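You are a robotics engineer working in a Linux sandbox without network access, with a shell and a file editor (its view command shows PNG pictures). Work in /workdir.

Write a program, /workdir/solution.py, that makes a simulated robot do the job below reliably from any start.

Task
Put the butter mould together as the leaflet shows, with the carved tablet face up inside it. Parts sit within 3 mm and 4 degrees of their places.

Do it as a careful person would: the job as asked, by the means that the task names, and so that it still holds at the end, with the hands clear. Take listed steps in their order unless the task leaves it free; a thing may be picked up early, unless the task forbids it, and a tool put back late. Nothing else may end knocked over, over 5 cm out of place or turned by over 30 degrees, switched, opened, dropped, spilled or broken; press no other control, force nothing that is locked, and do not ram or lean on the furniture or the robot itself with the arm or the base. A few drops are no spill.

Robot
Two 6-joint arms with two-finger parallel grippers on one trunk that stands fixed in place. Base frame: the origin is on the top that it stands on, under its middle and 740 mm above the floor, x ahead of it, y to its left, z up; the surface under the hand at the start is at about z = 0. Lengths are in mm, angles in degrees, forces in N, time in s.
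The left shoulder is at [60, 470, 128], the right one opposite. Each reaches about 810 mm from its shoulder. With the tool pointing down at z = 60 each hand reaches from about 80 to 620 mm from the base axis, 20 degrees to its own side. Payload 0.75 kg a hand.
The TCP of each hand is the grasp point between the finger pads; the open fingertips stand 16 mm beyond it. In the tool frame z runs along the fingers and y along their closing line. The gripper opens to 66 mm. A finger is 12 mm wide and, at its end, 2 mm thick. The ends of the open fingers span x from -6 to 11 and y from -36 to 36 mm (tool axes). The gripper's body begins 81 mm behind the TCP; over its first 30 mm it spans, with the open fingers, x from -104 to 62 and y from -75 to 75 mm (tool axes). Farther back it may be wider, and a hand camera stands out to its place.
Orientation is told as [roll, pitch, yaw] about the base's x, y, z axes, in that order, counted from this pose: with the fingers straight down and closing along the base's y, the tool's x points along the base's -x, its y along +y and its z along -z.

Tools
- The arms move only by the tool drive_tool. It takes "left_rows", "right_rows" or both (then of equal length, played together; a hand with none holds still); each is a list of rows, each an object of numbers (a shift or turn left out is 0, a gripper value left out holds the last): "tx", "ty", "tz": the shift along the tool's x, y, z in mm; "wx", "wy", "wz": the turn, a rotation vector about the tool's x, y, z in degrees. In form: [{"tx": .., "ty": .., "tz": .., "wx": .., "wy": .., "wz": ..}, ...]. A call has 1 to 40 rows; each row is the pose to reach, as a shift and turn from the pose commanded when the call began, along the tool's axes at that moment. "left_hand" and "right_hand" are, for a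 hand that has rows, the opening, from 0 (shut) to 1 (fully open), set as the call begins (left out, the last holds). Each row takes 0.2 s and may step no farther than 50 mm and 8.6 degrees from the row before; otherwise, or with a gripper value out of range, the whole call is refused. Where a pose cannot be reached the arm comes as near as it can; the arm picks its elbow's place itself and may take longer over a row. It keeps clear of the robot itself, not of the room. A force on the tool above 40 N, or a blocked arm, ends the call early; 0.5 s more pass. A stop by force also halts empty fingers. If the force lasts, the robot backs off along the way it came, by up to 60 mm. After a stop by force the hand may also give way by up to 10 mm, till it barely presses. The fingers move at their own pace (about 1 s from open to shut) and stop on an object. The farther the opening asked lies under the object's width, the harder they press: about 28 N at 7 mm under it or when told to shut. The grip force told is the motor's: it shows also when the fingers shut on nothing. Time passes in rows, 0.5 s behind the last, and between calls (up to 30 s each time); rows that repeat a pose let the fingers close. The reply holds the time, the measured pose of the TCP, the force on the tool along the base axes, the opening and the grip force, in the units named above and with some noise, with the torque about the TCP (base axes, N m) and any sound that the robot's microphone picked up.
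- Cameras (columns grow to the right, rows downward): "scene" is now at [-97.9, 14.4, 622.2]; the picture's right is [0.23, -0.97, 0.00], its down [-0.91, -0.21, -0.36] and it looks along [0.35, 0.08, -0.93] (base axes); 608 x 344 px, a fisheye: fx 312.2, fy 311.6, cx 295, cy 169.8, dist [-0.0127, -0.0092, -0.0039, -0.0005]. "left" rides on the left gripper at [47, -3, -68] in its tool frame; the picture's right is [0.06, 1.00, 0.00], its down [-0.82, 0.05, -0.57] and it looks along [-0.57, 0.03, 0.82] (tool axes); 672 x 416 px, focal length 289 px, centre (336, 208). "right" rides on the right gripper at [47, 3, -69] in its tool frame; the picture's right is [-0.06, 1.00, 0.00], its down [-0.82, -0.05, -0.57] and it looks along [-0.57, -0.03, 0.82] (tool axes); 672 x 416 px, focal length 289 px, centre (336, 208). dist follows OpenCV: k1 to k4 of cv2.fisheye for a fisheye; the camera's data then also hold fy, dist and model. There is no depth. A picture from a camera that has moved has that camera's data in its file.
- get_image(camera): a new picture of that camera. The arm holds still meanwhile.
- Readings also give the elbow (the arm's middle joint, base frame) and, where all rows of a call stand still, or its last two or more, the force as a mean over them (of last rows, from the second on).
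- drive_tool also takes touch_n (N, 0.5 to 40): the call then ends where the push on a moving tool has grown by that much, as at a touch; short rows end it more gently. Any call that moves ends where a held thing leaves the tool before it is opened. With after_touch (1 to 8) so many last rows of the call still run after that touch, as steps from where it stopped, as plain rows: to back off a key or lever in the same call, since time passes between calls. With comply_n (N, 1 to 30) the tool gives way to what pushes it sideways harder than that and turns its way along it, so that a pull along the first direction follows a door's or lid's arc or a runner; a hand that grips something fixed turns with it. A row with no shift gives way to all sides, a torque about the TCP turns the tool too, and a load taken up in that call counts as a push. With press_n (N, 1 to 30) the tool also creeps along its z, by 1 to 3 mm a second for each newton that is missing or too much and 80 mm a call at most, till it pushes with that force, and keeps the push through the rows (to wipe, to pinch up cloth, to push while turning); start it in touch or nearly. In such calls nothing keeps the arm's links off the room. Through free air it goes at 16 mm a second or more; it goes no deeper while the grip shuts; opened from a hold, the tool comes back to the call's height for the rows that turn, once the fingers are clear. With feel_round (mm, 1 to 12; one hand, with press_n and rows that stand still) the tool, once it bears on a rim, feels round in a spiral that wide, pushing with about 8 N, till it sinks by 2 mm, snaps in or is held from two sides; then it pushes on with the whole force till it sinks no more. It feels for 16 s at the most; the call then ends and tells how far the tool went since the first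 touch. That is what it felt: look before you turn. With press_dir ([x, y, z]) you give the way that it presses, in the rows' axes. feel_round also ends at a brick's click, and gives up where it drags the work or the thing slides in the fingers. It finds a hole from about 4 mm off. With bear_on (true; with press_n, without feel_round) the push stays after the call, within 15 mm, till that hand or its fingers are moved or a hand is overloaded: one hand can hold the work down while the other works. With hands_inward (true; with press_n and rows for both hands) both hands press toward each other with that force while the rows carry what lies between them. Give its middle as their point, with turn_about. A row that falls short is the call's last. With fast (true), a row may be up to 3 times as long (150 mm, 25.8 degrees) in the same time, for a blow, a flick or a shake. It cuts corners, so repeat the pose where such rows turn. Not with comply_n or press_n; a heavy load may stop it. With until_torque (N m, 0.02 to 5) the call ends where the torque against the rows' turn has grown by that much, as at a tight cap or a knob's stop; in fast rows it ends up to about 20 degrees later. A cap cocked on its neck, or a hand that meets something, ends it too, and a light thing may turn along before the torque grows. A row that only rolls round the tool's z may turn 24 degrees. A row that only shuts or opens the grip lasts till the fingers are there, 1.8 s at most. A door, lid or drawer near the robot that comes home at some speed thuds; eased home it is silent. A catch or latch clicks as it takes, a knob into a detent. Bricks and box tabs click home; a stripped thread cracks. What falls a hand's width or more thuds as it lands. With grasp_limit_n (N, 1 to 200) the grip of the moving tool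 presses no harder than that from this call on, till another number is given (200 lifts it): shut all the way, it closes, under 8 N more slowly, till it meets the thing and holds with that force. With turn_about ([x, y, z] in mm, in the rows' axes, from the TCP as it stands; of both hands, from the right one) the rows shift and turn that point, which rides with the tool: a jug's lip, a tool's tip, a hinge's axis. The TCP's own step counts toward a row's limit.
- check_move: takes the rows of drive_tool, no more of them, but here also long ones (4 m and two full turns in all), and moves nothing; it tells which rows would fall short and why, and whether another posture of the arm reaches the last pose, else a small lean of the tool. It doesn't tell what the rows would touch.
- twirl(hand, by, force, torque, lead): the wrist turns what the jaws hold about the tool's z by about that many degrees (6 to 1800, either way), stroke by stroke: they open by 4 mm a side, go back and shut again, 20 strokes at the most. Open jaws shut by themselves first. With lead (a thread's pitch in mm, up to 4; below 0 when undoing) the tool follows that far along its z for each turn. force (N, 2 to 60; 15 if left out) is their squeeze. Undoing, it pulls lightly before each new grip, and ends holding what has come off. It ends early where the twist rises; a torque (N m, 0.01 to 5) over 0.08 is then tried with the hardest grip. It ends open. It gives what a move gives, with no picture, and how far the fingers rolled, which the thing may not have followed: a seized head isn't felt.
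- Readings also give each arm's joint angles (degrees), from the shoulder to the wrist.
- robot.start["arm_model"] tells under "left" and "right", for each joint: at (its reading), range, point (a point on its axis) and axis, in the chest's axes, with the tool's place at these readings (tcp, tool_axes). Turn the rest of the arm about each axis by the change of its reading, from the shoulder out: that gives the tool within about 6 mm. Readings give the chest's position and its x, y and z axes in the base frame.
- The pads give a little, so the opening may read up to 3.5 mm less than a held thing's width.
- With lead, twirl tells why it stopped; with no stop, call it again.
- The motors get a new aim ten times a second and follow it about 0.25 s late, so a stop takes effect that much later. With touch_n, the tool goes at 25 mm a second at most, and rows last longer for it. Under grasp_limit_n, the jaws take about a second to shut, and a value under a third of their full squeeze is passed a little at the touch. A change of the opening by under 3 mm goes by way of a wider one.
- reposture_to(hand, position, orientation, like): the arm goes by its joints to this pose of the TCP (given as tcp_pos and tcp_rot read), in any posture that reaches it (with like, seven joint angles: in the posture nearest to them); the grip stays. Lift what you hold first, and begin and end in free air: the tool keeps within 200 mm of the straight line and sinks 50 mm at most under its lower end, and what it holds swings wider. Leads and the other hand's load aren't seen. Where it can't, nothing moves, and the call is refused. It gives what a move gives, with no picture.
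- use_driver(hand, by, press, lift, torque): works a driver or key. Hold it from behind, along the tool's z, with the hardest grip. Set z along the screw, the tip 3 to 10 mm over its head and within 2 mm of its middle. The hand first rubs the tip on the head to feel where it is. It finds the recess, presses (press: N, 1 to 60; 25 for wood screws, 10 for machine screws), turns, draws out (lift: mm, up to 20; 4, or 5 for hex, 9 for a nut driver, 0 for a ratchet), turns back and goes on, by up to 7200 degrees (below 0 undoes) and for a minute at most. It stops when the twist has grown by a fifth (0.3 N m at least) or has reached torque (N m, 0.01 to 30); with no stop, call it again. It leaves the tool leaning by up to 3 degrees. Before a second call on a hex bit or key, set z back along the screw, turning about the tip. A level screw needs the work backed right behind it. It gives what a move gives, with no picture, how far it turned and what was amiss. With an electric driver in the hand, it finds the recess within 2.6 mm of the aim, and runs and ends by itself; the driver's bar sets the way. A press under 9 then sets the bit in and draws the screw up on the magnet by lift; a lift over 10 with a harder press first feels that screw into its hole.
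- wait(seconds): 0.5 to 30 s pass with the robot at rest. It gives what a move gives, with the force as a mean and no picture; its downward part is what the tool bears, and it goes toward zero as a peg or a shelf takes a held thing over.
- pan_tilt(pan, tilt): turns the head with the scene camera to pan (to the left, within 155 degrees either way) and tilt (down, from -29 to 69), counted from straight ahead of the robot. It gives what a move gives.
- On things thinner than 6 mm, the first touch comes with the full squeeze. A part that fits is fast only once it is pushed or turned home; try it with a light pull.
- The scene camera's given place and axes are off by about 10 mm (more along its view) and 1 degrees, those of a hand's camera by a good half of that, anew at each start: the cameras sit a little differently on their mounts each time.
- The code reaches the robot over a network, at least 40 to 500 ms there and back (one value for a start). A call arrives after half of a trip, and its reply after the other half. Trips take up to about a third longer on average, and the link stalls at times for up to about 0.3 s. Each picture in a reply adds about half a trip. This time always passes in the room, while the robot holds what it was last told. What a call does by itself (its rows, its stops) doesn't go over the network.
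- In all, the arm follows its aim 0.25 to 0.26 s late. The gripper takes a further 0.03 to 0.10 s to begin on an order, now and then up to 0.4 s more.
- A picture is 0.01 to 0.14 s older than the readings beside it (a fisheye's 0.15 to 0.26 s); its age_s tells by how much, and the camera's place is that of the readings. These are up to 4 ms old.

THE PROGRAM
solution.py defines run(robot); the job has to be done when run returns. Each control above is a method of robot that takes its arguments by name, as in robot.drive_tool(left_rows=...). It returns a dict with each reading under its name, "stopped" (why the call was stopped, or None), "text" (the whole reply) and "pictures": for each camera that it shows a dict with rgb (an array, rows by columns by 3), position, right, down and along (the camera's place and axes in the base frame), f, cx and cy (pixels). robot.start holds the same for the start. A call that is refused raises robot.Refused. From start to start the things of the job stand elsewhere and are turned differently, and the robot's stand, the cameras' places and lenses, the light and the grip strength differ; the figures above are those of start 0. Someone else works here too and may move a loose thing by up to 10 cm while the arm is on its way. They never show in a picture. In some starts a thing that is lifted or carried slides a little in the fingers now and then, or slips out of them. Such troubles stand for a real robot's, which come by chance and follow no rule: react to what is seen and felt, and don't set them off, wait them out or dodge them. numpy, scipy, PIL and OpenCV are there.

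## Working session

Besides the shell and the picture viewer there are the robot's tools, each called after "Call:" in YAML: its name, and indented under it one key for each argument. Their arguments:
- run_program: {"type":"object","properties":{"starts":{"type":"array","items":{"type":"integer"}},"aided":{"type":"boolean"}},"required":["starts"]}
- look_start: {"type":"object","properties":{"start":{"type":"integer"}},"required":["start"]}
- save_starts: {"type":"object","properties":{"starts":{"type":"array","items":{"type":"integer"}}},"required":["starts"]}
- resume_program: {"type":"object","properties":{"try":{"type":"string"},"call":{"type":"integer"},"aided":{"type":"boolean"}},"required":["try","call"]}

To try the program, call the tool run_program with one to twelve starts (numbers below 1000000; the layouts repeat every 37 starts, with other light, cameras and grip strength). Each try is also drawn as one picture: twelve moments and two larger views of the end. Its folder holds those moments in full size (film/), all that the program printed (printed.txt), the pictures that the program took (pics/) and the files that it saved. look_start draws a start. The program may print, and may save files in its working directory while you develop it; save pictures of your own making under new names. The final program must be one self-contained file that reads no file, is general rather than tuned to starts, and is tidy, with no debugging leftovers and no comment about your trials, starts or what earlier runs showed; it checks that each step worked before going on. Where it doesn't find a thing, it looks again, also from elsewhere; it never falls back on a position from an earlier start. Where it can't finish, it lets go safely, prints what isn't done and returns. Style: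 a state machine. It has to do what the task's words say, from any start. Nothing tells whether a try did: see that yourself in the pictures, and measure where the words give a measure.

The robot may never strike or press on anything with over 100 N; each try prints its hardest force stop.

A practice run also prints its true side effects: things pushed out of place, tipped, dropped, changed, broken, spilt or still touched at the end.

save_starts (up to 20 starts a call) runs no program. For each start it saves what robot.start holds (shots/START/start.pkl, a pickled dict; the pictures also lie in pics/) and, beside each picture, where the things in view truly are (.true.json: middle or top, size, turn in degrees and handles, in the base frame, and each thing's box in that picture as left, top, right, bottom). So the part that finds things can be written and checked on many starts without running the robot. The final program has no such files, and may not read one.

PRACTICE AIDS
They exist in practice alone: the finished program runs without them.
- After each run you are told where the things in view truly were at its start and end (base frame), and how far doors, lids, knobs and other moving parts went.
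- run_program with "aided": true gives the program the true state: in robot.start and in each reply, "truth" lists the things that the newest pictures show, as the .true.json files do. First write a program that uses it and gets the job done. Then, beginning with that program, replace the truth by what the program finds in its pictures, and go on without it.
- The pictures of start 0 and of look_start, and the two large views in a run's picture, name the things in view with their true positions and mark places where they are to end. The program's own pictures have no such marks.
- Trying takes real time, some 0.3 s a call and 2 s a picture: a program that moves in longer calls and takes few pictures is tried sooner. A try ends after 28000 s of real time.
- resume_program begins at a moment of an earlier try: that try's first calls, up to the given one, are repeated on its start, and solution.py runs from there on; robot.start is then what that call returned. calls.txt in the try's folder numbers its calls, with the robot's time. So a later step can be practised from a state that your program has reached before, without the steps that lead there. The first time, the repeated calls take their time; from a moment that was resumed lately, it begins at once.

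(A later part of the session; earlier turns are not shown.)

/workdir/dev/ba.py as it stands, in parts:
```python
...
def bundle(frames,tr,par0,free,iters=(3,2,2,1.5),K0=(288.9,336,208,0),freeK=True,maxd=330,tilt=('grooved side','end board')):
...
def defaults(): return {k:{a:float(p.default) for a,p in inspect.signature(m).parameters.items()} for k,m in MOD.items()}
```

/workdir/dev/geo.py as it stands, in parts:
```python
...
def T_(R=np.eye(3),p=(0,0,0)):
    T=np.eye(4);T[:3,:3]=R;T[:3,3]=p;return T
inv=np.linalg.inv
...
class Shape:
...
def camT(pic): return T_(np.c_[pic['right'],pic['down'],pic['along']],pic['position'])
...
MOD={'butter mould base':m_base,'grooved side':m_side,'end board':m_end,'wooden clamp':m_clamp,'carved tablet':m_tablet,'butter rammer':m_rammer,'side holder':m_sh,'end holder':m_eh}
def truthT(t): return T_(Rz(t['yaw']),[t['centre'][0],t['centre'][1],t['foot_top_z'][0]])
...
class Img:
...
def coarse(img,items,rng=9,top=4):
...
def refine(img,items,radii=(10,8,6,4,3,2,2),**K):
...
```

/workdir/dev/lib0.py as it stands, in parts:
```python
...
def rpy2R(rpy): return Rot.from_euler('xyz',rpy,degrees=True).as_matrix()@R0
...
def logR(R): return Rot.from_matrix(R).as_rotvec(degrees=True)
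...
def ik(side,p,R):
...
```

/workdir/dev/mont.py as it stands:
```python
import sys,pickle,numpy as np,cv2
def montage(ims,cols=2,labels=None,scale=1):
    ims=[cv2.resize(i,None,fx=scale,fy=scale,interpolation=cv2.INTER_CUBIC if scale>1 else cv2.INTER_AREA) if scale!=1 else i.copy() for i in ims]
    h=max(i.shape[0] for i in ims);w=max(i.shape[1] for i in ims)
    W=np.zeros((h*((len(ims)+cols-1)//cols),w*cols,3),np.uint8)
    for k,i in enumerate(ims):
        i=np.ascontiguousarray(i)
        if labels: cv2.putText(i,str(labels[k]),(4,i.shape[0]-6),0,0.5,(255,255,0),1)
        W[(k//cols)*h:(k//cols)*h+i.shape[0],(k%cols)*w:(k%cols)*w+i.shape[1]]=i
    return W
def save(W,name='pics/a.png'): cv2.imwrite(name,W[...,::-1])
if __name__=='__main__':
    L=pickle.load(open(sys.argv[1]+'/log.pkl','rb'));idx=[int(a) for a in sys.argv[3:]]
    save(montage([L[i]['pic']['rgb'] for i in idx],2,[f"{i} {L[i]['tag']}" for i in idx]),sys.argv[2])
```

Call:
run_program:
  starts: [2,9]
  aided: true

```text
start 2: the program ran to its end; ended at 148 s after 137 calls; force stops 0; side effects: none; picture: runs/006_start2/film.png
truly, at the start (base frame, mm): butter mould base middle [294.0, 122.0, 14.0], turned 110.0 degrees; carved tablet middle [208.0, -69.0, 9.0], turned -32.0 degrees; grooved side middle [233.0, 386.0, 38.0], turned -77.0 degrees; end board middle [439.0, 357.0, 34.0], turned -95.0 degrees; wooden clamp middle [106.0, -180.0, 23.0], turned 161.0 degrees; grooved side middle [288.0, 399.0, 38.0], turned -77.0 degrees; end board middle [431.0, 261.0, 34.0], turned -95.0 degrees; wooden clamp middle [231.0, -239.0, 23.0], turned 14.0 degrees; butter rammer middle [401.0, -56.0, 32.0], turned -3.0 degrees; end holder middle [435.0, 309.0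, 8.0], turned -95.0 degrees; side holder middle [261.0, 392.0, 8.0], turned -77.0 degrees; leaflet middle [616.0, 196.0, 133.0], turned -82.0 degrees
truly, at the end (base frame, mm): butter mould base middle [294.0, 122.0, 14.0], turned 110.0 degrees; carved tablet middle [208.0, -69.0, 9.0], turned -32.0 degrees; grooved side middle [233.0, 386.0, 38.0], turned -77.0 degrees; end board middle [439.0, 357.0, 34.0], turned -95.0 degrees; wooden clamp middle [106.0, -180.0, 23.0], turned 161.0 degrees; grooved side middle [288.0, 399.0, 38.0], turned -77.0 degrees; end board middle [431.0, 261.0, 34.0], turned -95.0 degrees; wooden clamp middle [231.0, -239.0, 23.0], turned 14.0 degrees; butter rammer middle [401.0, -56.0, 32.0], turned -3.0 degrees; end holder middle [435.0, 309.0, 8.0], turned -95.0 degrees; side holder middle [261.0, 392.0, 8.0], turned -77.0 degrees; leaflet middle [616.0, 196.0, 133.0], turned -82.0 degrees
t 37.65662336349487 21.0
carved tablet 45 165 [ 240.65 -104.02   64.44]
carved tablet 45 -15 [ 172.98 -101.65   64.44]
wooden clamp 50 0 [ 156.   -197.22   75.04]
wooden clamp 40 180 [  92.16 -220.2    83.39]
wooden clamp 50 180 [ 282.31 -226.21   75.04]
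wooden clamp 40 0 [ 241.29 -280.25   83.39]
t 107.579749584198 66.3
t 216.7504277229309 147.7

start 9: the program ran to its end; ended at 165 s after 133 calls; force stops 0; side effects: none; picture: runs/006_start9/film.png
truly, at the start (base frame, mm): butter mould base middle [316.0, -3.0, 14.0], turned 99.0 degrees; carved tablet middle [133.0, -275.0, 9.0], turned -121.0 degrees; grooved side middle [208.0, 323.0, 38.0], turned -119.0 degrees; end board middle [434.0, 290.0, 34.0], turned -91.0 degrees; wooden clamp middle [97.0, -3.0, 23.0], turned 34.0 degrees; grooved side middle [257.0, 295.0, 38.0], turned -119.0 degrees; end board middle [432.0, 194.0, 34.0], turned -91.0 degrees; wooden clamp middle [328.0, -519.0, 23.0], turned -162.0 degrees; butter rammer middle [407.0, -283.0, 32.0], turned -85.0 degrees; leaflet middle [596.0, -28.0, 133.0], turned -90.0 degrees; end holder middle [433.0, 242.0, 8.0], turned -91.0 degrees; side holder middle [233.0, 309.0, 8.0], turned -119.0 degrees
truly, at the end (base frame, mm): butter mould base middle [316.0, -3.0, 14.0], turned 99.0 degrees; carved tablet middle [133.0, -275.0, 9.0], turned -121.0 degrees; grooved side middle [208.0, 323.0, 38.0], turned -119.0 degrees; end board middle [434.0, 290.0, 34.0], turned -91.0 degrees; wooden clamp middle [97.0, -3.0, 23.0], turned 34.0 degrees; grooved side middle [257.0, 295.0, 38.0], turned -119.0 degrees; end board middle [432.0, 194.0, 34.0], turned -91.0 degrees; wooden clamp middle [328.0, -519.0, 23.0], turned -162.0 degrees; butter rammer middle [407.0, -283.0, 32.0], turned -85.0 degrees; side holder middle [233.0, 309.0, 8.0], turned -119.0 degrees; leaflet middle [596.0, -28.0, 133.0], turned -90.0 degrees; end holder middle [433.0, 242.0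, 8.0], turned -91.0 degrees
t 41.3704891204834 24.0
carved tablet 50 0 [  87.67 -247.77   60.04]
wooden clamp 40 165 [137.2   10.84  83.39]
wooden clamp 40 15 [129.09 -30.89  83.39]
wooden clamp 40 0 [ 368.44 -505.86   83.39]
wooden clamp 40 0 [ 314.86 -478.56   83.39]
t 107.17905330657959 68.6
t 226.31458687782288 164.6
```

```bash
cd /workdir; ls -ld --time-style=full-iso runs/*/ runs/00[67]*/log.pkl runs/00[67]*/film.png runs/00[67]*/solution.py
```

```text
drwxr-xr-x 3 agent agent     4096 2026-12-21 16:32:39.934931479 +0000 runs/002_start1/
drwxr-xr-x 4 agent agent     4096 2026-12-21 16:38:05.946942715 +0000 runs/004_start1/
drwxr-xr-x 4 agent agent     4096 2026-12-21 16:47:17.894961737 +0000 runs/005_start1/
drwxr-xr-x 4 agent agent     4096 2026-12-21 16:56:47.002981351 +0000 runs/006_start2/
-rw-r--r-- 1 agent agent  1412697 1970-01-01 00:00:00.000000000 +0000 runs/006_start2/film.png
-rw-r--r-- 1 agent agent 22971120 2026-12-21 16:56:36.298980982 +0000 runs/006_start2/log.pkl
-rw-r--r-- 1 agent agent     7046 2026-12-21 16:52:57.261407877 +0000 runs/006_start2/solution.py
drwxr-xr-x 4 agent agent     4096 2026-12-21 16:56:56.498981678 +0000 runs/006_start9/
-rw-r--r-- 1 agent agent  1459698 1970-01-01 00:00:00.000000000 +0000 runs/006_start9/film.png
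-rw-r--r-- 1 agent agent 22126442 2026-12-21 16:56:45.894981313 +0000 runs/006_start9/log.pkl
-rw-r--r-- 1 agent agent     7046 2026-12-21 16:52:57.339163886 +0000 runs/006_start9/solution.py
```

```bash
cd /workdir; python3 dev/mont.py runs/006_start2 pics/a.png 0 2 3 7 8 9 10 11; cat > dev/t.py <<'EOF'
exec(open('/workdir/dev/geo.py').read())
for run in ('006_start2','006_start9'):
  L=pickle.load(open(f'runs/{run}/log.pkl','rb'))
  for l in L:
    if l['tag'][:2] in('s0','wa','ax') and (run=='006_start2' or l['tag'] in('s0','ax0','ax2')):
        s=l['side'];r=l['read'];p,R=l['cmd']
        if l['tag']=='s0': p0,Rs=p,R
        q=ik(s,p,R)[0]
        print(l['tag'],(np.r_[p-p0,logR(R@Rs.T)]).round(1),(np.r_[r[s+'_tcp_pos']-p0,logR(rpy2R(r[s+'_tcp_rot'])@Rs.T)]).round(1),(np.array(r[s+'_joint angles'])-q)[[0,1,3,4,5,6]].round(1),r[s+'_ft_force'])
EOF
python3 dev/t.py | sed 's/  */ /g'
```

```text
s0 [0. 0. 0. 0. 0. 0.] [ 1.1 -0.9 5.1 -0.2 -0.5 -0. ] [ 0.1 -0.4 -0.5 -0.3 0.4 0.1] [0.4, -0.1, 1.8]
wait [0. 0. 0. 0. 0. 0.] [ 0.9 -0.7 4.6 -0.1 -0.5 -0. ] [ 0.1 -0.3 -0.4 -0.3 0.4 0.1] [0.2, 0.1, 1.7]
wait [0. 0. 0. 0. 0. 0.] [ 0.8 -0.5 4.1 -0.1 -0.5 -0. ] [ 0.1 -0.3 -0.4 -0.3 0.4 0.1] [0.6, 0.1, 1.2]
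wait [0. 0. 0. 0. 0. 0.] [ 0.7 -0.4 3.7 -0.1 -0.4 -0. ] [ 0.1 -0.3 -0.3 -0.3 0.3 0.1] [-0.2, -0.3, 0.3]
ax0 [1. 0. 0. 0. 0. 0.] [ 0.7 -0.4 3.1 0. -0.4 -0. ] [ 0.2 -0.3 -0.1 -0.3 0.2 0.2] [-0.9, 1.3, 0.0]
ax0 [2. 0. 0. 0. 0. 0.] [ 0.8 -0.5 3. 0. -0.4 -0. ] [ 0.3 -0.4 -0. -0.3 0.2 0.3] [-1.4, 2.4, -0.2]
ax0 [3. 0. 0. 0. 0. 0.] [ 2. 0.3 3.1 0. -0.4 -0. ] [ 0.3 -0.5 0. -0.3 0.2 0.4] [-0.7, 2.4, 0.6]
ax0 [4. 0. 0. 0. 0. 0.] [ 2.7 0.4 2. 0.1 -0.4 0.1] [ 0.3 -0.4 0.2 -0.3 0.1 0.4] [-2.5, 3.5, -0.5]
ax0 [5. 0. 0. 0. 0. 0.] [ 3.9 1. 2. 0.1 -0.4 0.1] [ 0.2 -0.5 0.2 -0.3 0.1 0.4] [-2.3, 2.6, -1.2]
ax0 [6. 0. 0. 0. 0. 0.] [ 5.4 0.5 1.8 0.1 -0.4 0.1] [ 0.2 -0.4 0.2 -0.3 0.1 0.3] [-2.1, 3.2, -0.8]
ax0 [5. 0. 0. 0. 0. 0.] [ 5.5 0.3 1.9 0. -0.4 0.1] [ 0.1 -0.2 -0.1 -0.3 0.2 0.2] [-0.7, 2.6, -1.5]
ax0 [4. 0. 0. 0. 0. 0.] [ 5.5 0.3 2. 0. -0.4 0.1] [-0. -0.1 -0.2 -0.3 0.2 0.1] [0.2, 1.0, 0.9]
ax0 [3. 0. 0. 0. 0. 0.] [ 5. 0.1 1.9 0.1 -0.4 0.1] [-0. 0. -0.4 -0.3 0.3 0.1] [-0.8, 0.7, 0.2]
ax0 [2. 0. 0. 0. 0. 0.] [ 4.6 -0.1 1.8 0.1 -0.4 0.1] [-0.2 0.1 -0.5 -0.3 0.3 0. ] [0.5, -0.4, 1.5]
ax0 [1. 0. 0. 0. 0. 0.] [ 2.9 -0.7 1.5 0.1 -0.4 0. ] [ 0. 0.2 -0.5 -0.3 0.3 0.1] [1.6, -2.5, 0.8]
ax0 [0. 0. 0. 0. 0. 0.] [ 1.7 0.3 0.3 0.4 -0.2 0. ] [-0.1 0.3 -0.5 -0.4 0.4 0. ] [1.1, -2.4, 0.7]
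ax1 [0. 1. 0. 0. 0. 0.] [ 1.5 0.4 0.1 0.4 -0.2 0. ] [-0. 0.4 -0.6 -0.4 0.5 0.1] [0.9, -1.3, 1.3]
ax1 [0. 2. 0. 0. 0. 0.] [ 1.1 1.3 -1.7 0.6 -0.1 0. ] [ 0.1 0.6 -0.5 -0.4 0.3 0.2] [1.8, -2.8, 0.8]
ax1 [0. 3. 0. 0. 0. 0.] [ 0.6 2.4 -3.2 0.7 0.1 0. ] [ 0.1 0.7 -0.4 -0.4 0.3 0.2] [1.2, -2.0, 1.1]
ax1 [0. 4. 0. 0. 0. 0.] [ 0.2 2.7 -3.8 0.7 0.1 0. ] [ 0.2 0.9 -0.5 -0.4 0.3 0.3] [1.3, -2.6, 0.3]
ax1 [0. 5. 0. 0. 0. 0.] [-0.2 3.9 -5.1 1. 0.2 0. ] [ 0.3 1. -0.4 -0.4 0.3 0.4] [0.9, -2.9, 0.3]
ax1 [0. 6. 0. 0. 0. 0.] [-0.1 4.4 -5.5 1. 0.2 0. ] [ 0.4 1.1 -0.5 -0.4 0.3 0.5] [2.0, -2.5, 0.9]
ax1 [0. 5. 0. 0. 0. 0.] [-0.2 4.6 -5.6 1. 0.2 0. ] [ 0.3 0.9 -0.3 -0.4 0.2 0.4] [1.4, -1.6, -0.8]
ax1 [0. 4. 0. 0. 0. 0.] [-0.2 4.6 -5.5 1. 0.2 0. ] [ 0.2 0.8 -0.1 -0.4 0.2 0.3] [0.6, -0.9, 0.9]
ax1 [0. 3. 0. 0. 0. 0.] [-0.2 4.5 -5.4 0.9 0.1 0. ] [ 0.1 0.6 0.2 -0.4 0.1 0.2] [0.1, 0.5, -0.7]
ax1 [0. 2. 0. 0. 0. 0.] [ 0.4 3.6 -4.5 0.7 0.1 0. ] [ 0.1 0.5 0.2 -0.4 0. 0.2] [-1.1, 2.5, -1.8]
ax1 [0. 1. 0. 0. 0. 0.] [ 0.3 2.6 -3.5 0.7 -0.1 0. ] [-0. 0.3 0.2 -0.4 0.1 0.1] [-2.1, 2.3, -1.7]
ax1 [0. 0. 0. 0. 0. 0.] [ 0.4 2.4 -3.3 0.7 -0.1 0. ] [-0.1 0.2 0.3 -0.4 -0. 0. ] [-0.4, 1.1, -1.0]
ax2 [0. 0. 1. 0. 0. 0.] [ 0.4 2.2 -3. 0.6 -0.1 0. ] [ 0. 0.3 0.4 -0.4 -0.2 0. ] [-2.0, 1.5, -0.4]
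ax2 [0. 0. 2. 0. 0. 0.] [ 0.5 2. -1.6 0.7 -0.1 0. ] [ 0. 0.3 0.2 -0.4 -0.1 0. ] [-1.5, 2.1, -1.4]
ax2 [0. 0. 3. 0. 0. 0.] [ 0.3 1.7 -0.8 0.8 -0. 0. ] [ 0. 0.4 0.2 -0.4 -0. 0.1] [-1.1, 1.5, -0.5]
ax2 [0. 0. 4. 0. 0. 0.] [ 0.3 1.5 -0.6 0.7 -0.1 0. ] [ 0. 0.4 0.3 -0.4 -0.2 0.1] [-1.0, 1.8, -1.5]
ax2 [0. 0. 5. 0. 0. 0.] [ 0.5 1.3 0.9 0.8 -0. 0. ] [ 0. 0.5 0.1 -0.4 0. 0.1] [-1.0, 2.4, -2.0]
ax2 [0. 0. 6. 0. 0. 0.] [ 0.5 1.1 1.1 0.8 -0. 0. ] [ 0. 0.6 0.2 -0.4 -0.1 0.1] [0.0, 1.7, -1.4]
ax2 [0. 0. 5. 0. 0. 0.] [ 0.5 1. 1.3 0.7 -0.1 0. ] [ 0. 0.5 0.1 -0.4 0. 0.1] [0.9, 1.3, -1.7]
ax2 [0. 0. 4. 0. 0. 0.] [ 0.5 0.9 1.4 0.7 -0.1 0. ] [ 0.1 0.4 -0.1 -0.4 0.2 0.1] [0.3, 0.7, 0.1]
ax2 [0. 0. 3. 0. 0. 0.] [ 0.4 0.7 1.6 0.7 -0.1 0. ] [ 0.1 0.4 -0.3 -0.4 0.4 0.1] [1.0, -0.6, 0.2]
ax2 [0. 0. 2. 0. 0. 0.] [ 0.6 0.3 1.5 0.6 -0.1 0. ] [ 0.1 0.3 -0.4 -0.4 0.4 0.2] [0.1, 0.0, 0.8]
ax2 [0. 0. 1. 0. 0. 0.] [ 0.9 -0.2 1.3 0.4 -0.3 0. ] [ 0.1 0.3 -0.4 -0.4 0.4 0.2] [0.1, -1.0, 1.0]
ax2 [0. 0. 0. 0. 0. 0.] [ 1.1 -0.3 0.8 0.3 -0.3 0. ] [ 0.1 0.2 -0.4 -0.4 0.4 0.2] [0.9, -1.6, -0.1]
ax3 [ 0. 0. 0. 0.5 -0. 0. ] [ 1.2 0.7 0.4 0.7 -0.4 0. ] [-0. -0.1 0. -0.3 0. -0. ] [-1.0, 1.7, -0.6]
ax3 [ 0. 0. 0. 1. -0. 0.] [ 0.7 1. 0.5 0.9 -0.5 0. ] [ 0.1 -0.3 0.4 -0.3 -0.4 0.1] [-1.6, 3.1, -0.1]
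ax3 [ 0. 0. 0. 1.5 -0. 0. ] [-0.2 1.8 1.4 1.6 -0.5 0. ] [ 0.1 -0.5 0.5 -0.4 -0.2 0.2] [-2.2, 4.2, -0.6]
ax3 [ 0. 0. 0. 2. -0. 0.] [-0.4 1.5 1.5 1.6 -0.5 0. ] [ 0. -0.8 0.8 -0.1 -0.7 -0. ] [-1.9, 3.0, -0.6]
ax3 [ 0. 0. 0. 2.5 0. -0. ] [-0.2 1.9 1.1 2.3 -0.3 0. ] [-0. -0.5 0.6 -0.1 -0.3 0.1] [-1.1, 2.9, 0.2]
ax3 [ 0. 0. 0. 3. -0. 0.] [ 0.3 2. 0.9 3.1 -0.3 0. ] [-0. -0.4 0.4 -0.3 -0.1 0.1] [-3.2, 2.9, -0.8]
ax3 [ 0. 0. 0. 2.5 -0. -0. ] [-0.2 1.5 0.9 2.9 -0.1 0.1] [ 0.1 -0.1 -0. -0.2 0.4 0.3] [-1.0, 2.1, 0.7]
ax3 [ 0. 0. 0. 2. -0. 0.] [ 0.2 -0.3 0.9 2.3 -0.1 0.1] [ 0.1 0.1 -0.3 -0.2 0.5 0.3] [1.0, -1.5, 0.8]
ax3 [ 0. 0. 0. 1.5 -0. -0. ] [ 1.2 -1. -0.1 1.8 -0.1 0.1] [ 0. 0.4 -0.6 -0.2 0.4 0.2] [0.2, -1.8, 1.1]
ax3 [ 0. 0. 0. 1. -0. -0.] [ 1.2 -0.7 -2.8 1.6 -0.1 0.1] [ 0.2 0.7 -0.4 -0.4 0.3 0.4] [1.3, -2.0, 0.4]
ax3 [ 0. 0. 0. 0.5 -0. 0. ] [ 0.7 -0.2 -5.6 1.3 0.2 0.1] [ 0.1 0.9 -0.3 -0.2 0.1 0.2] [2.1, -3.1, 1.1]
ax3 [ 0. 0. 0. 0. -0. 0.] [ 0.9 -0.4 -6. 1.2 0.1 0.1] [ 0.2 1.2 -0.6 -0.5 0.5 0.4] [2.2, -3.3, 0.9]
ax4 [0. 0. 0. 0. 0.5 0. ] [-0.3 -0.9 -5.9 0.9 0.4 -0. ] [ 0.3 1. -0.2 -0.5 0. 0.5] [2.0, -3.5, 1.1]
ax4 [0. 0. 0. 0. 1. 0.] [-0.2 -0.4 -5.7 0.8 1. -0. ] [ 0.2 0.9 0. -0.4 -0.1 0.2] [0.0, -0.3, -1.5]
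ax4 [0. 0. 0. 0. 1.5 0. ] [-0.4 -0.1 -5.5 0.7 1.3 -0. ] [ 0.2 0.6 0.2 -0.4 -0.3 0.4] [-0.7, -0.4, -1.8]
ax4 [ 0. 0. 0. 0. 2. -0.] [-0.5 0.9 -5.1 0.6 1.9 -0. ] [ 0.1 0.4 0.4 -0.4 -0.4 0.2] [-1.0, 1.9, -1.0]
ax4 [0. 0. 0. 0. 2.5 0. ] [-0.5 1.1 -4.7 0.6 2.2 -0. ] [ 0.2 0.2 0.5 -0.4 -0.5 0.2] [-1.5, 1.8, -1.3]
ax4 [ 0. 0. 0. 0. 3. -0.] [ 0.1 1.3 -1.6 0.5 2.7 -0. ] [ 0.1 0.1 0.2 -0.5 -0. 0.2] [-2.3, 3.6, -1.0]
ax4 [0. 0. 0. 0. 2.5 0. ] [ 0.8 0.3 -0.9 0.3 2.6 -0. ] [-0.1 0.2 -0.2 -0.1 0.2 -0.2] [-0.1, -1.0, 0.9]
ax4 [ 0. 0. 0. 0. 2. -0.] [ 1.7 -0.2 -2.6 0.2 2. -0. ] [-0.2 0.4 -0.1 -0.1 -0.1 -0.2] [1.3, -0.1, 0.4]
ax4 [ 0. 0. 0. 0. 1.5 -0. ] [ 1.7 0. -2.6 0.6 1.5 -0. ] [-0.1 0.6 -0.4 -0.2 0.3 -0. ] [0.6, -0.4, 0.6]
ax4 [0. 0. 0. 0. 1. 0.] [ 2. -0.9 -2.7 0.6 1.1 0.1] [-0.1 0.8 -0.6 -0.3 0.4 0. ] [1.1, -2.1, 0.5]
ax4 [ 0. 0. 0. 0. 0.5 -0. ] [ 1.7 0.1 -4.5 0.8 0.7 0.1] [-0.1 0.9 -0.4 -0.2 0.3 0.1] [0.9, -1.8, 0.9]
ax4 [ 0. 0. 0. 0. -0. 0.] [ 1.5 -0.2 -6.5 0.8 0.3 0.1] [-0.1 1.1 -0.3 -0.1 0.1 0. ] [2.2, -3.4, 0.0]
ax5 [ 0. 0. 0. 0. -0. 0.5] [ 1.3 0.2 -6.5 0.8 0.3 0.6] [-0.1 1.1 -0.3 -0.1 0.2 0. ] [0.8, -1.6, -1.9]
ax5 [ 0. 0. 0. 0. -0. 1.] [ 1.2 0.1 -6.3 0.8 0.3 0.6] [-0.1 1.1 -0.3 -0.1 0.2 -0.5] [0.3, -0.6, 0.0]
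ax5 [ 0. 0. 0. 0. -0. 1.5] [ 1.2 0. -6.2 0.8 0.3 1.4] [-0.1 1.1 -0.3 -0.1 0.1 -0.1] [1.4, -2.2, -0.1]
ax5 [ 0. 0. 0. 0. -0. 2.] [ 0.7 0.2 -5.9 0.9 0.4 1.9] [-0.1 1. -0.3 -0.1 0.2 -0.2] [1.1, -0.4, -1.0]
ax5 [ 0. 0. 0. 0. -0. 2.5] [ 1. -0.3 -5.9 0.7 0.3 2.2] [-0.1 1. -0.3 -0.1 0.1 -0.4] [0.2, -1.7, -0.6]
ax5 [ 0. 0. 0. 0. -0. 3.] [ 0.9 -0.3 -5.8 0.7 0.3 3.1] [-0.1 1. -0.3 -0.1 0.1 0. ] [0.5, -1.0, -0.9]
ax5 [ 0. 0. 0. 0. -0. 2.5] [ 0.9 -0.2 -5.7 0.7 0.3 2.8] [-0.1 1. -0.3 -0.1 0.1 0.2] [0.3, -0.5, -1.1]
ax5 [ 0. 0. 0. 0. -0. 2.] [ 0.9 -0.2 -5.6 0.7 0.3 2.3] [-0.1 1. -0.3 -0.1 0.1 0.2] [1.0, -1.0, -1.2]
ax5 [ 0. 0. 0. 0. -0. 1.5] [ 0.9 -0.2 -5.5 0.7 0.3 1.7] [-0.1 1. -0.3 -0.1 0.1 0.1] [0.7, -0.5, -0.6]
ax5 [ 0. 0. 0. 0. -0. 1.] [ 0.9 -0.2 -5.4 0.7 0.3 1.4] [-0.1 1. -0.3 -0.1 0.1 0.3] [0.2, -0.5, -0.1]
ax5 [ 0. 0. 0. 0. -0. 0.5] [ 0.9 -0.2 -5.4 0.8 0.3 0.5] [-0.1 1. -0.3 -0.1 0.1 -0.1] [0.3, -1.9, -0.5]
ax5 [ 0. 0. 0. 0. -0. 0.] [ 0.9 0.2 -5.5 0.8 0.3 0.1] [-0.1 0.9 -0.3 -0.1 0.1 0. ] [1.2, -1.4, -0.7]
s0 [0. 0. 0. 0. 0. 0.] [ 0.5 0.5 9.1 0.5 -0.4 0. ] [ 0. -0.6 -0.7 -0.1 0.7 0. ] [0.6, 1.0, 2.5]
ax0 [1. 0. 0. 0. 0. 0.] [ 0.6 -0.2 6.9 0.4 -0.3 0. ] [ 0.1 -0.6 -0.3 -0.1 0.5 0.1] [-1.8, -3.3, 0.1]
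ax0 [2. 0. 0. 0. 0. 0.] [ 0.9 -0.2 6.3 0.2 -0.3 0. ] [ 0.1 -0.6 -0.1 -0.1 0.4 0.1] [-2.0, -2.6, 0.1]
ax0 [3. 0. 0. 0. 0. 0.] [ 2. -0.9 5.6 0.2 -0.3 0. ] [ 0.1 -0.6 0.1 -0.1 0.3 0.1] [-2.1, -3.9, -0.8]
ax0 [4. 0. 0. 0. 0. 0.] [ 2.4 -0.5 4.6 0.1 -0.3 0. ] [ 0.2 -0.6 0.2 -0.1 0.2 0.2] [-2.2, -5.9, -1.1]
ax0 [5. 0. 0. 0. 0. 0.] [ 3.6 -0.4 4.5 0.1 -0.3 0. ] [ 0.2 -0.6 0.1 -0.1 0.2 0.1] [-3.0, -6.0, -1.2]
ax0 [6. 0. 0. 0. 0. 0.] [ 4.7 -0.7 4.7 0.1 -0.3 0. ] [ 0.1 -0.7 0.2 -0.1 0.1 0.1] [-2.1, -4.0, -1.0]
ax0 [5. 0. 0. 0. 0. 0.] [ 4.9 -0.6 4.7 0.2 -0.3 -0.1] [ 0. -0.5 0. -0.1 0.2 0. ] [-1.5, -3.2, -1.1]
ax0 [4. 0. 0. 0. 0. 0.] [ 4.9 -0.6 4.6 0.1 -0.3 -0.1] [-0.1 -0.3 -0.2 -0.1 0.3 -0.1] [-1.3, -1.6, 0.3]
ax0 [3. 0. 0. 0. 0. 0.] [ 4.8 -0.5 4.5 0.1 -0.3 0. ] [-0.2 -0.2 -0.4 -0.1 0.4 -0.2] [-0.2, -1.1, 1.1]
ax0 [2. 0. 0. 0. 0. 0.] [ 3.8 -0.1 4.2 0.1 -0.3 0.1] [-0.2 -0.1 -0.6 -0.1 0.5 -0.3] [0.0, 0.9, 0.8]
ax0 [1. 0. 0. 0. 0. 0.] [ 2.9 -0.2 2.6 0. -0.2 0.1] [-0.2 -0. -0.6 -0.1 0.5 -0.3] [1.0, -0.1, 0.0]
ax0 [0. 0. 0. 0. 0. 0.] [ 1.7 0.2 2.7 0. -0.2 0.1] [-0.1 0.1 -0.7 -0.1 0.5 -0.3] [1.3, 0.8, 1.8]
ax2 [0. 0. 1. 0. 0. 0.] [-0.1 0.6 -4.5 -0.6 0.2 0. ] [ 0. 0.8 -0.4 -0.1 0.3 0. ] [2.1, 2.8, 0.3]
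ax2 [0. 0. 2. 0. 0. 0.] [-0.1 0.3 -4.6 -0.8 0.3 0. ] [ 0. 0.9 -0.3 -0.1 0.2 0. ] [-0.3, -0.2, -1.3]
ax2 [0. 0. 3. 0. 0. 0.] [ 0. 0.3 -4.4 -0.8 0.3 0. ] [ 0. 0.9 -0.1 -0.1 0.1 0. ] [0.8, 1.2, -0.7]
ax2 [0. 0. 4. 0. 0. 0.] [-0.3 -0.2 -4.1 -0.9 0.3 0. ] [ 0. 0.9 -0.1 -0.1 0.1 0. ] [-0.8, 0.0, -2.2]
ax2 [0. 0. 5. 0. 0. 0.] [-0.5 -0.6 -3.8 -1. 0.4 0. ] [ 0. 0.9 0. -0.1 0. 0. ] [0.9, 0.6, -0.9]
ax2 [0. 0. 6. 0. 0. 0.] [-0.7 -1.1 -3. -1.1 0.4 0. ] [ 0. 1. 0.1 -0.1 0.1 0. ] [-0.9, -0.4, -2.0]
ax2 [0. 0. 5. 0. 0. 0.] [-0.6 -1. -2.7 -1.1 0.4 0. ] [ 0. 0.8 -0.1 -0.1 0.3 0. ] [0.4, 1.4, 0.0]
ax2 [0. 0. 4. 0. 0. 0.] [-0.5 -0.9 -2.5 -1. 0.4 0. ] [ 0. 0.8 -0.2 -0.1 0.5 0. ] [1.0, 1.4, -0.2]
ax2 [0. 0. 3. 0. 0. 0.] [ 0. -0.8 -2.5 -0.9 0.4 0. ] [ 0. 0.8 -0.3 -0.1 0.6 0. ] [2.2, 2.3, 0.8]
ax2 [0. 0. 2. 0. 0. 0.] [ 0.1 -0.6 -2.5 -0.8 0.3 0. ] [ 0. 0.8 -0.5 -0.1 0.6 0. ] [0.2, 2.1, 0.0]
ax2 [0. 0. 1. 0. 0. 0.] [ 0. -0.2 -2.8 -0.6 0.2 0. ] [ 0. 0.7 -0.5 -0.1 0.5 0. ] [2.0, 2.4, 0.3]
ax2 [0. 0. 0. 0. 0. 0.] [ 0.2 0.2 -2.9 -0.5 0.1 0. ] [ 0. 0.7 -0.7 -0.1 0.5 0. ] [1.0, 3.9, 0.9]
```

View /workdir/pics/a.png

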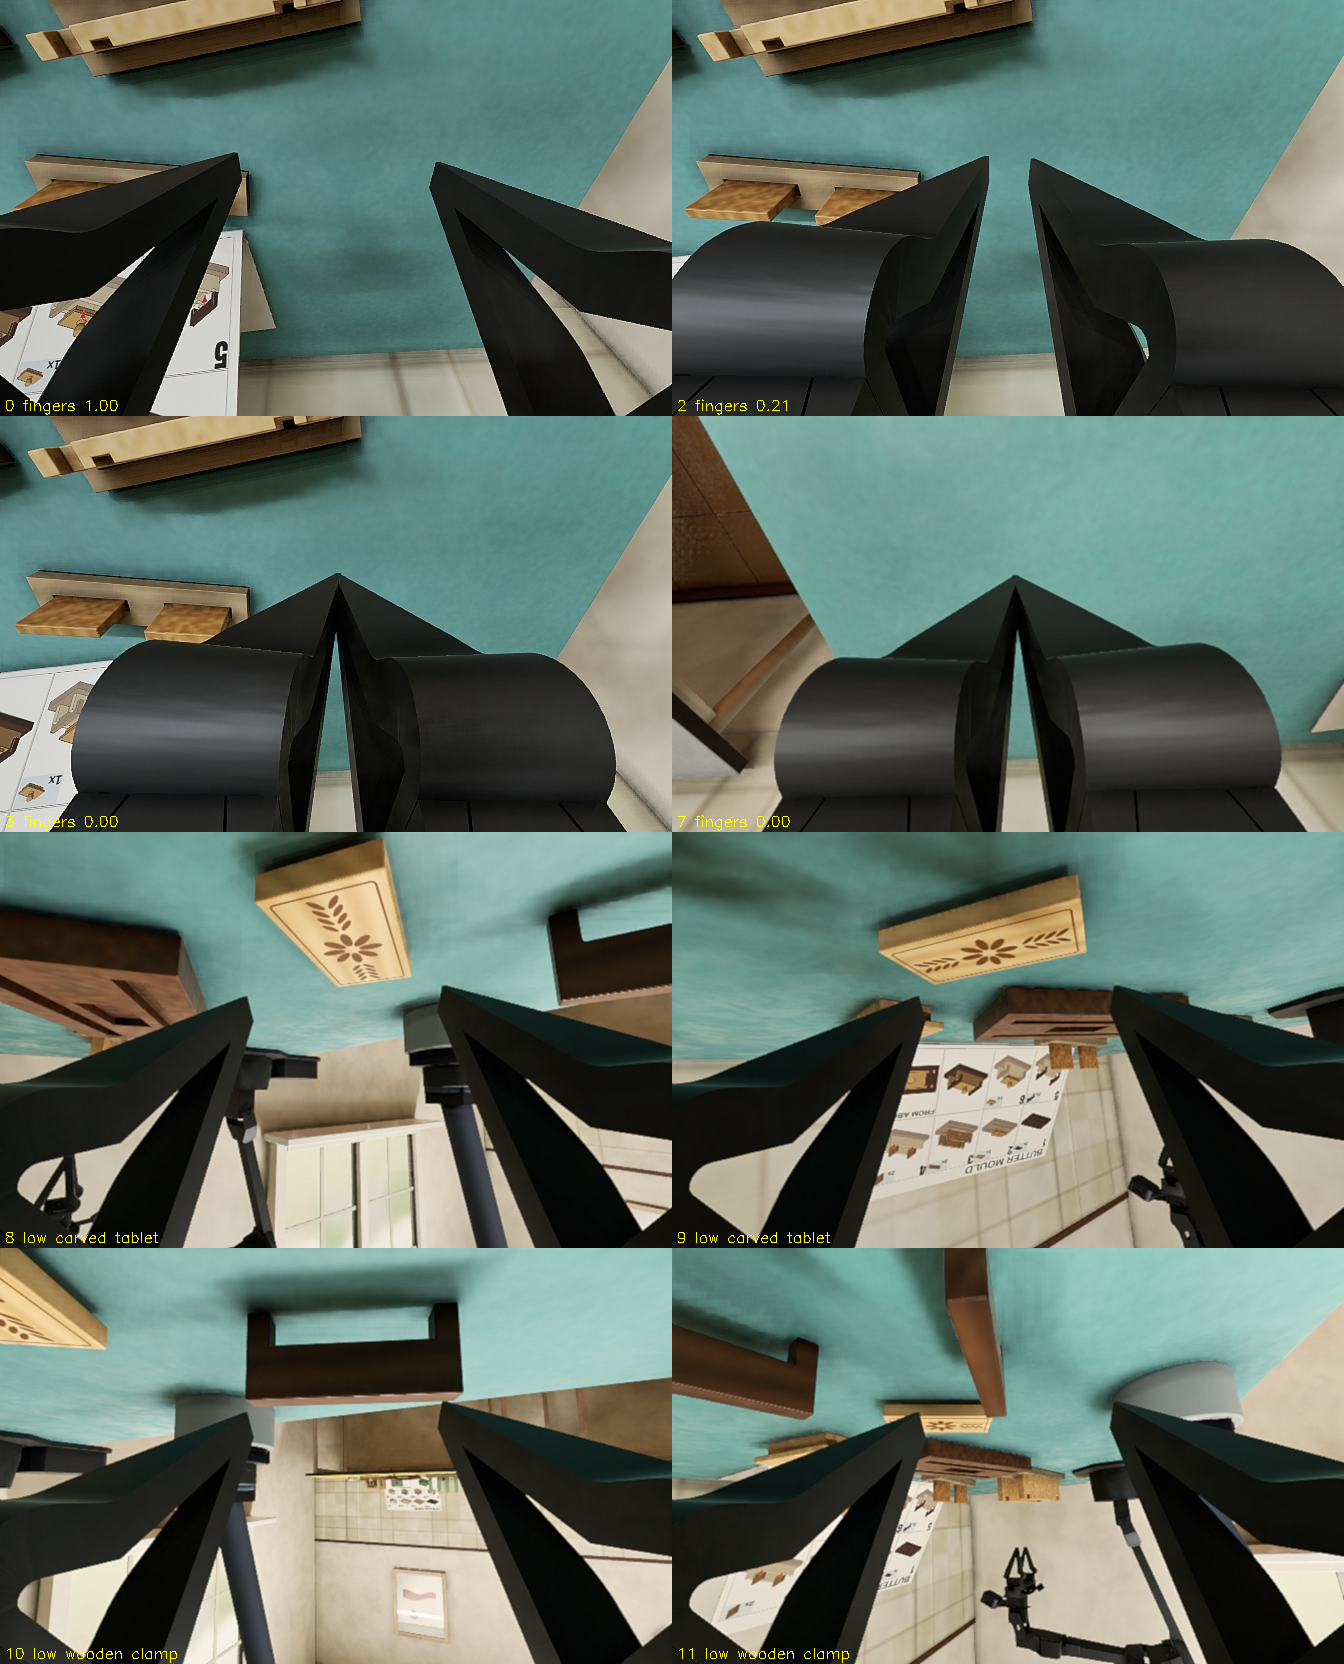

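```bash
cd /workdir; cat > dev/t.py <<'EOF'
exec(open('/workdir/dev/ba.py').read())
par=defaults()
par['butter mould base'].update(sl=185.3,sw=15,sd=6.5,pl=64.6,pw=30.7,pd=6)
par['grooved side'].update(nx=74,nw=15,nd=12,gx=54,gw=11,gd=5);par['wooden clamp'].update(h=20,gap=82);par['butter rammer'].update(fh=16,h=24);par['carved tablet'].update(fh=7)
S={k:Shape(*m(**par[k])) for k,m in MOD.items()}
for s in (2,9):
  L=pickle.load(open(f'runs/006_start{s}/log.pkl','rb'))
  tr=[t for t in json.load(open(f'shots/{s}/pics/000_scene.true.json'))['things'] if t['name'] in MOD]
  for grp in ('step','low'):
    LL=[l for l in L if l['pic'] is not None and (l['tag'][:2] in('s0','ax') if grp=='step' else l['tag'][:3]=='low')]
    side=LL[0]['side']
    mx=np.percentile([l['pic']['rgb'].max(-1) for l in LL],85,axis=0);m=(mx<75);m[:140]=False;M=cv2.dilate(m.astype(np.uint8),np.ones((11,11),np.uint8))>0
    fr=[]
    for l in LL:
        img=Img(l['pic']['rgb'],M);C=inv(camT(l['pic']));items=[(S[t['name']],C@truthT(t)) for t in tr]
        near=[it for it in items if np.linalg.norm(it[1][:3,3])<380]
        best=max(((lambda D,s:(s,D@D0))(*refine(img,[(s,D0@T) for s,T in near])) for D0 in coarse(img,near)),key=lambda a:a[0])
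        fr.append((img,inv(best[1]@C)))
    free={'wooden clamp':['l','gap','h'],'carved tablet':['fh']} if grp=='low' else {}
    p,CT,OT,K=bundle(fr,tr,par,free,iters=(3,2,1.5),maxd=300)
    for l,Tc in zip(LL,CT):
        Tm=T_(rpy2R(l['read'][side+'_tcp_rot']),l['read'][side+'_tcp_pos']);X=inv(Tm)@camT(l['pic']);Tt=Tc@inv(X)
        print(l['tag'],Tt[:3,3]-Tm[:3,3],logR(Tt[:3,:3]@Tm[:3,:3].T),'dq',(ik(side,Tt[:3,3],Tt[:3,:3])[0]-l['read'][side+'_joint angles'])[[0,1,3,4,5,6]],'X',X[:3,3])
EOF
python3 dev/t.py | sed 's/  */ /g'
```

```text
3 6472 0.173 [303.123, 337.1804, 218.8201, -0.0024]
2 6289 0.148 [309.3214, 337.3707, 225.5545, -0.0021]
1.5 6250 0.139 [311.3874, 337.2792, 227.6166, -0.0017]
s0 [-4.06 -4.27 18.67] [ 4.06 -6.29 -1.29] dq [ 4.31 -0.43 -2.7 -7.8 3.93 5.22] X [ 46.48 -3.5 -68.9 ]
ax0 [-4.16 -4.05 18.46] [ 4.01 -6.31 -1.35] dq [ 4.33 -0.53 -2.52 -7.87 3.72 5.27] X [ 46.25 -3.45 -69.02]
ax0 [-3.94 -4.11 18.23] [ 4.02 -6.29 -1.35] dq [ 4.34 -0.58 -2.45 -7.7 3.78 5.19] X [ 46.1 -3.91 -68.86]
ax1 [-4.37 -2.57 17.27] [ 3.74 -6.69 -1.58] dq [ 4.36 -1.01 -1.59 -8. 2.95 5.32] X [ 46.3 -3.57 -69.03]
ax1 [-3.81 -3.73 18.03] [ 3.98 -6.35 -1.41] dq [ 4.36 -0.61 -2.29 -7.81 3.6 5.3 ] X [ 46.3 -3.79 -69.29]
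ax2 [-3.83 -4. 18.47] [ 4.01 -6.32 -1.37] dq [ 4.35 -0.54 -2.55 -7.76 3.84 5.18] X [ 46.33 -3.77 -68.99]
ax2 [-4.01 -4.04 18.22] [ 4.01 -6.31 -1.36] dq [ 4.29 -0.56 -2.52 -7.8 3.73 5.16] X [ 46.38 -3.67 -68.94]
ax3 [-4.76 -3.07 17.96] [ 3.61 -6.88 -1.47] dq [ 4.42 -1.01 -1.59 -7.84 2.94 5.14] X [ 46.22 -3.61 -69.23]
ax3 [-4.33 -2.5 17.28] [ 3.68 -6.75 -1.55] dq [ 4.3 -1.07 -1.45 -8.04 2.81 5.3 ] X [ 46.29 -3.52 -69.23]
ax4 [-2.95 -3.46 17.92] [ 4.22 -6.25 -1.39] dq [ 4.17 -0.52 -2.63 -7.68 3.72 5.17] X [ 46.59 -3.92 -69.23]
ax4 [-4.02 -2.89 17.47] [ 3.81 -6.6 -1.54] dq [ 4.3 -0.96 -1.75 -8. 2.98 5.27] X [ 46.32 -3.7 -69.06]
ax5 [-3.51 -3.82 17.78] [ 4.07 -6.28 -1.5 ] dq [ 4.29 -0.52 -2.46 -7.76 3.73 5.15] X [ 46.26 -3.77 -68.86]
ax5 [-3.68 -3.66 17.94] [ 3.95 -6.37 -1.48] dq [ 4.29 -0.67 -2.19 -7.83 3.55 5.21] X [ 46.3 -3.92 -68.96]
3 1526 0.262 [288.6708, 335.7745, 211.5616, 0.0091]
2 1506 0.245 [288.6469, 335.9606, 211.1956, 0.0089]
1.5 1507 0.214 [288.6502, 336.0925, 210.6042, 0.0059]
wooden clamp {'l': '105.40+-0.24', 'gap': '83.34+-0.22', 'h': '18.99+-0.07'}
carved tablet {'fh': '7.07+-0.07'}
low carved tablet [ 7.64 -1.55 2.06] [-0.05 -1.02 -1.71] dq [-0.67 -0.59 0.11 -0.26 -1.03 0.75] X [ 47.05 3.84 -68.36]
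low carved tablet [-12.29 -3.16 2. ] [0.67 1.74 0.73] dq [ 1.38 -1.58 1.05 1.78 -0.77 -0.12] X [ 47.7 3.11 -69.13]
low wooden clamp [6.24 0.68 0.96] [-0.14 -1.7 -2.36] dq [-0.66 -1.22 0.39 -0.04 -1.68 1.36] X [ 46.9 3.42 -67.94]
low wooden clamp [-11.12 -2.54 7.07] [ 1.4 1.48 -0.68] dq [ 4.22 -2.33 -0.07 -0.03 2.93 4.18] X [ 47.7 3.69 -68.63]
low wooden clamp [ 7.64 8.87 -0.9 ] [ 0.06 -1.04 -0.38] dq [ 0.28 1.36 -2.83 0.2 0.26 1.15] X [ 46.48 2.74 -67.72]
low wooden clamp [ 4.9 -6.96 2.34] [-0.53 -0.9 -2.56] dq [-1.46 -1.61 0.56 -0.49 -0.83 1.28] X [ 47.27 3.6 -68.63]
3 7714 0.185 [285.5309, 336.1303, 205.7243, -0.0019]
2 7619 0.176 [284.6438, 336.1041, 205.5202, -0.0022]
1.5 7463 0.166 [283.8661, 336.0765, 205.1727, -0.0024]
s0 [-1.53 -8.31 3.48] [0.22 2.26 0.07] dq [-1.08 -1.33 1.62 2.04 0.57 -1.33] X [ 47.39 3.11 -68.1 ]
ax0 [-1.68 -8.3 3.61] [0.23 2.25 0.05] dq [-1.03 -1.31 1.67 2.02 0.56 -1.27] X [ 47.26 3.11 -68.24]
ax0 [-1.55 -8.55 3.66] [0.22 2.27 0.05] dq [-1.13 -1.42 1.77 2.06 0.53 -1.28] X [ 47.4 3.58 -68.07]
ax1 [-1.56 -8.44 3.57] [0.2 2.24 0.06] dq [-1.07 -1.41 1.88 2.05 0.38 -1.22] X [ 47.32 3.52 -68.44]
ax1 [ 0.92 -23.59 3.65] [0.26 2.23 0.06] dq [-2.12 -4.26 6.69 2.05 -1.58 -2.49] X [ 47.52 3.3 -68.19]
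ax2 [ 0.8 -23.53 3.7 ] [0.29 2.25 0.02] dq [-2.11 -4.28 6.71 2.06 -1.61 -2.44] X [ 47.5 3.28 -68.47]
ax2 [-1.66 -8.32 3.88] [0.24 2.21 0.05] dq [-1.04 -1.5 1.9 2.02 0.47 -1.32] X [ 47.29 3.41 -68.27]
ax3 [-1.7 -8.26 3.93] [0.25 2.24 0.01] dq [-1.09 -1.31 1.64 2.05 0.6 -1.31] X [ 47.57 3.24 -68.33]
ax3 [ 1.05 -23.71 3.42] [0.26 2.28 0.05] dq [-2.2 -4.13 6.56 2.11 -1.57 -2.54] X [ 47.61 3.39 -68.47]
ax4 [-1.4 -8.17 3.77] [0.29 2.21 0.09] dq [-1.1 -1.35 1.72 2. 0.56 -1.35] X [ 47.6 3.21 -68.41]
ax4 [-1.59 -8.42 3.72] [0.26 2.22 0.03] dq [-1.08 -1.43 1.9 2.04 0.3 -1.27] X [ 47.57 3.42 -68.51]
ax5 [-3.82 6.49 4. ] [0.27 2.24 0.02] dq [-0.05 1.52 -3.44 2.02 2.59 -0.25] X [ 47.34 3.54 -68.33]
ax5 [ 0.81 -23.48 3.69] [0.3 2.2 0.03] dq [-2.15 -4.24 6.65 1.97 -1.64 -2.49] X [ 47.52 3.24 -68.5 ]
3 762 0.2 [284.3863, 330.2277, 201.0904, -0.0158]
2 785 0.16 [282.8473, 330.7354, 200.5236, -0.0196]
1.5 793 0.144 [282.8526, 332.5619, 200.9037, -0.0198]
wooden clamp {'l': '106.00+-0.30', 'gap': '83.78+-0.22', 'h': '18.71+-0.09'}
carved tablet {'fh': '6.70+-0.09'}
low carved tablet [-1.07 -8.77 -0.6 ] [-0.49 2.06 -1.31] dq [-0.69 -1.4 1.2 1.99 -0.52 -0.96] X [ 47.77 2.89 -68.94]
low wooden clamp [8.6 2.66 3.28] [0.05 2.04 0.35] dq [-1.2 2.53 -4.51 1.77 3.2 -0.03] X [ 46.88 2.03 -68.21]
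low wooden clamp [ 7.68 -3.24 3.21] [ 0.87 -0.51 -0.06] dq [-1.18 -0.61 0.36 0.19 0.12 -1.47] X [ 46.64 2.76 -67.83]
low wooden clamp [ 6.71 7.22 -0.43] [ 1.56 1.99 -0.34] dq [ 0.32 2.43 -3.13 1.53 2.65 -0.64] X [ 46.81 1.99 -67.94]
low wooden clamp [-7.57 1.98 1.05] [ 2.2 2.79 -1.14] dq [-0.98 -0.95 -0.75 4.24 1.15 -3.85] X [ 47.62 2.53 -68.55]
```

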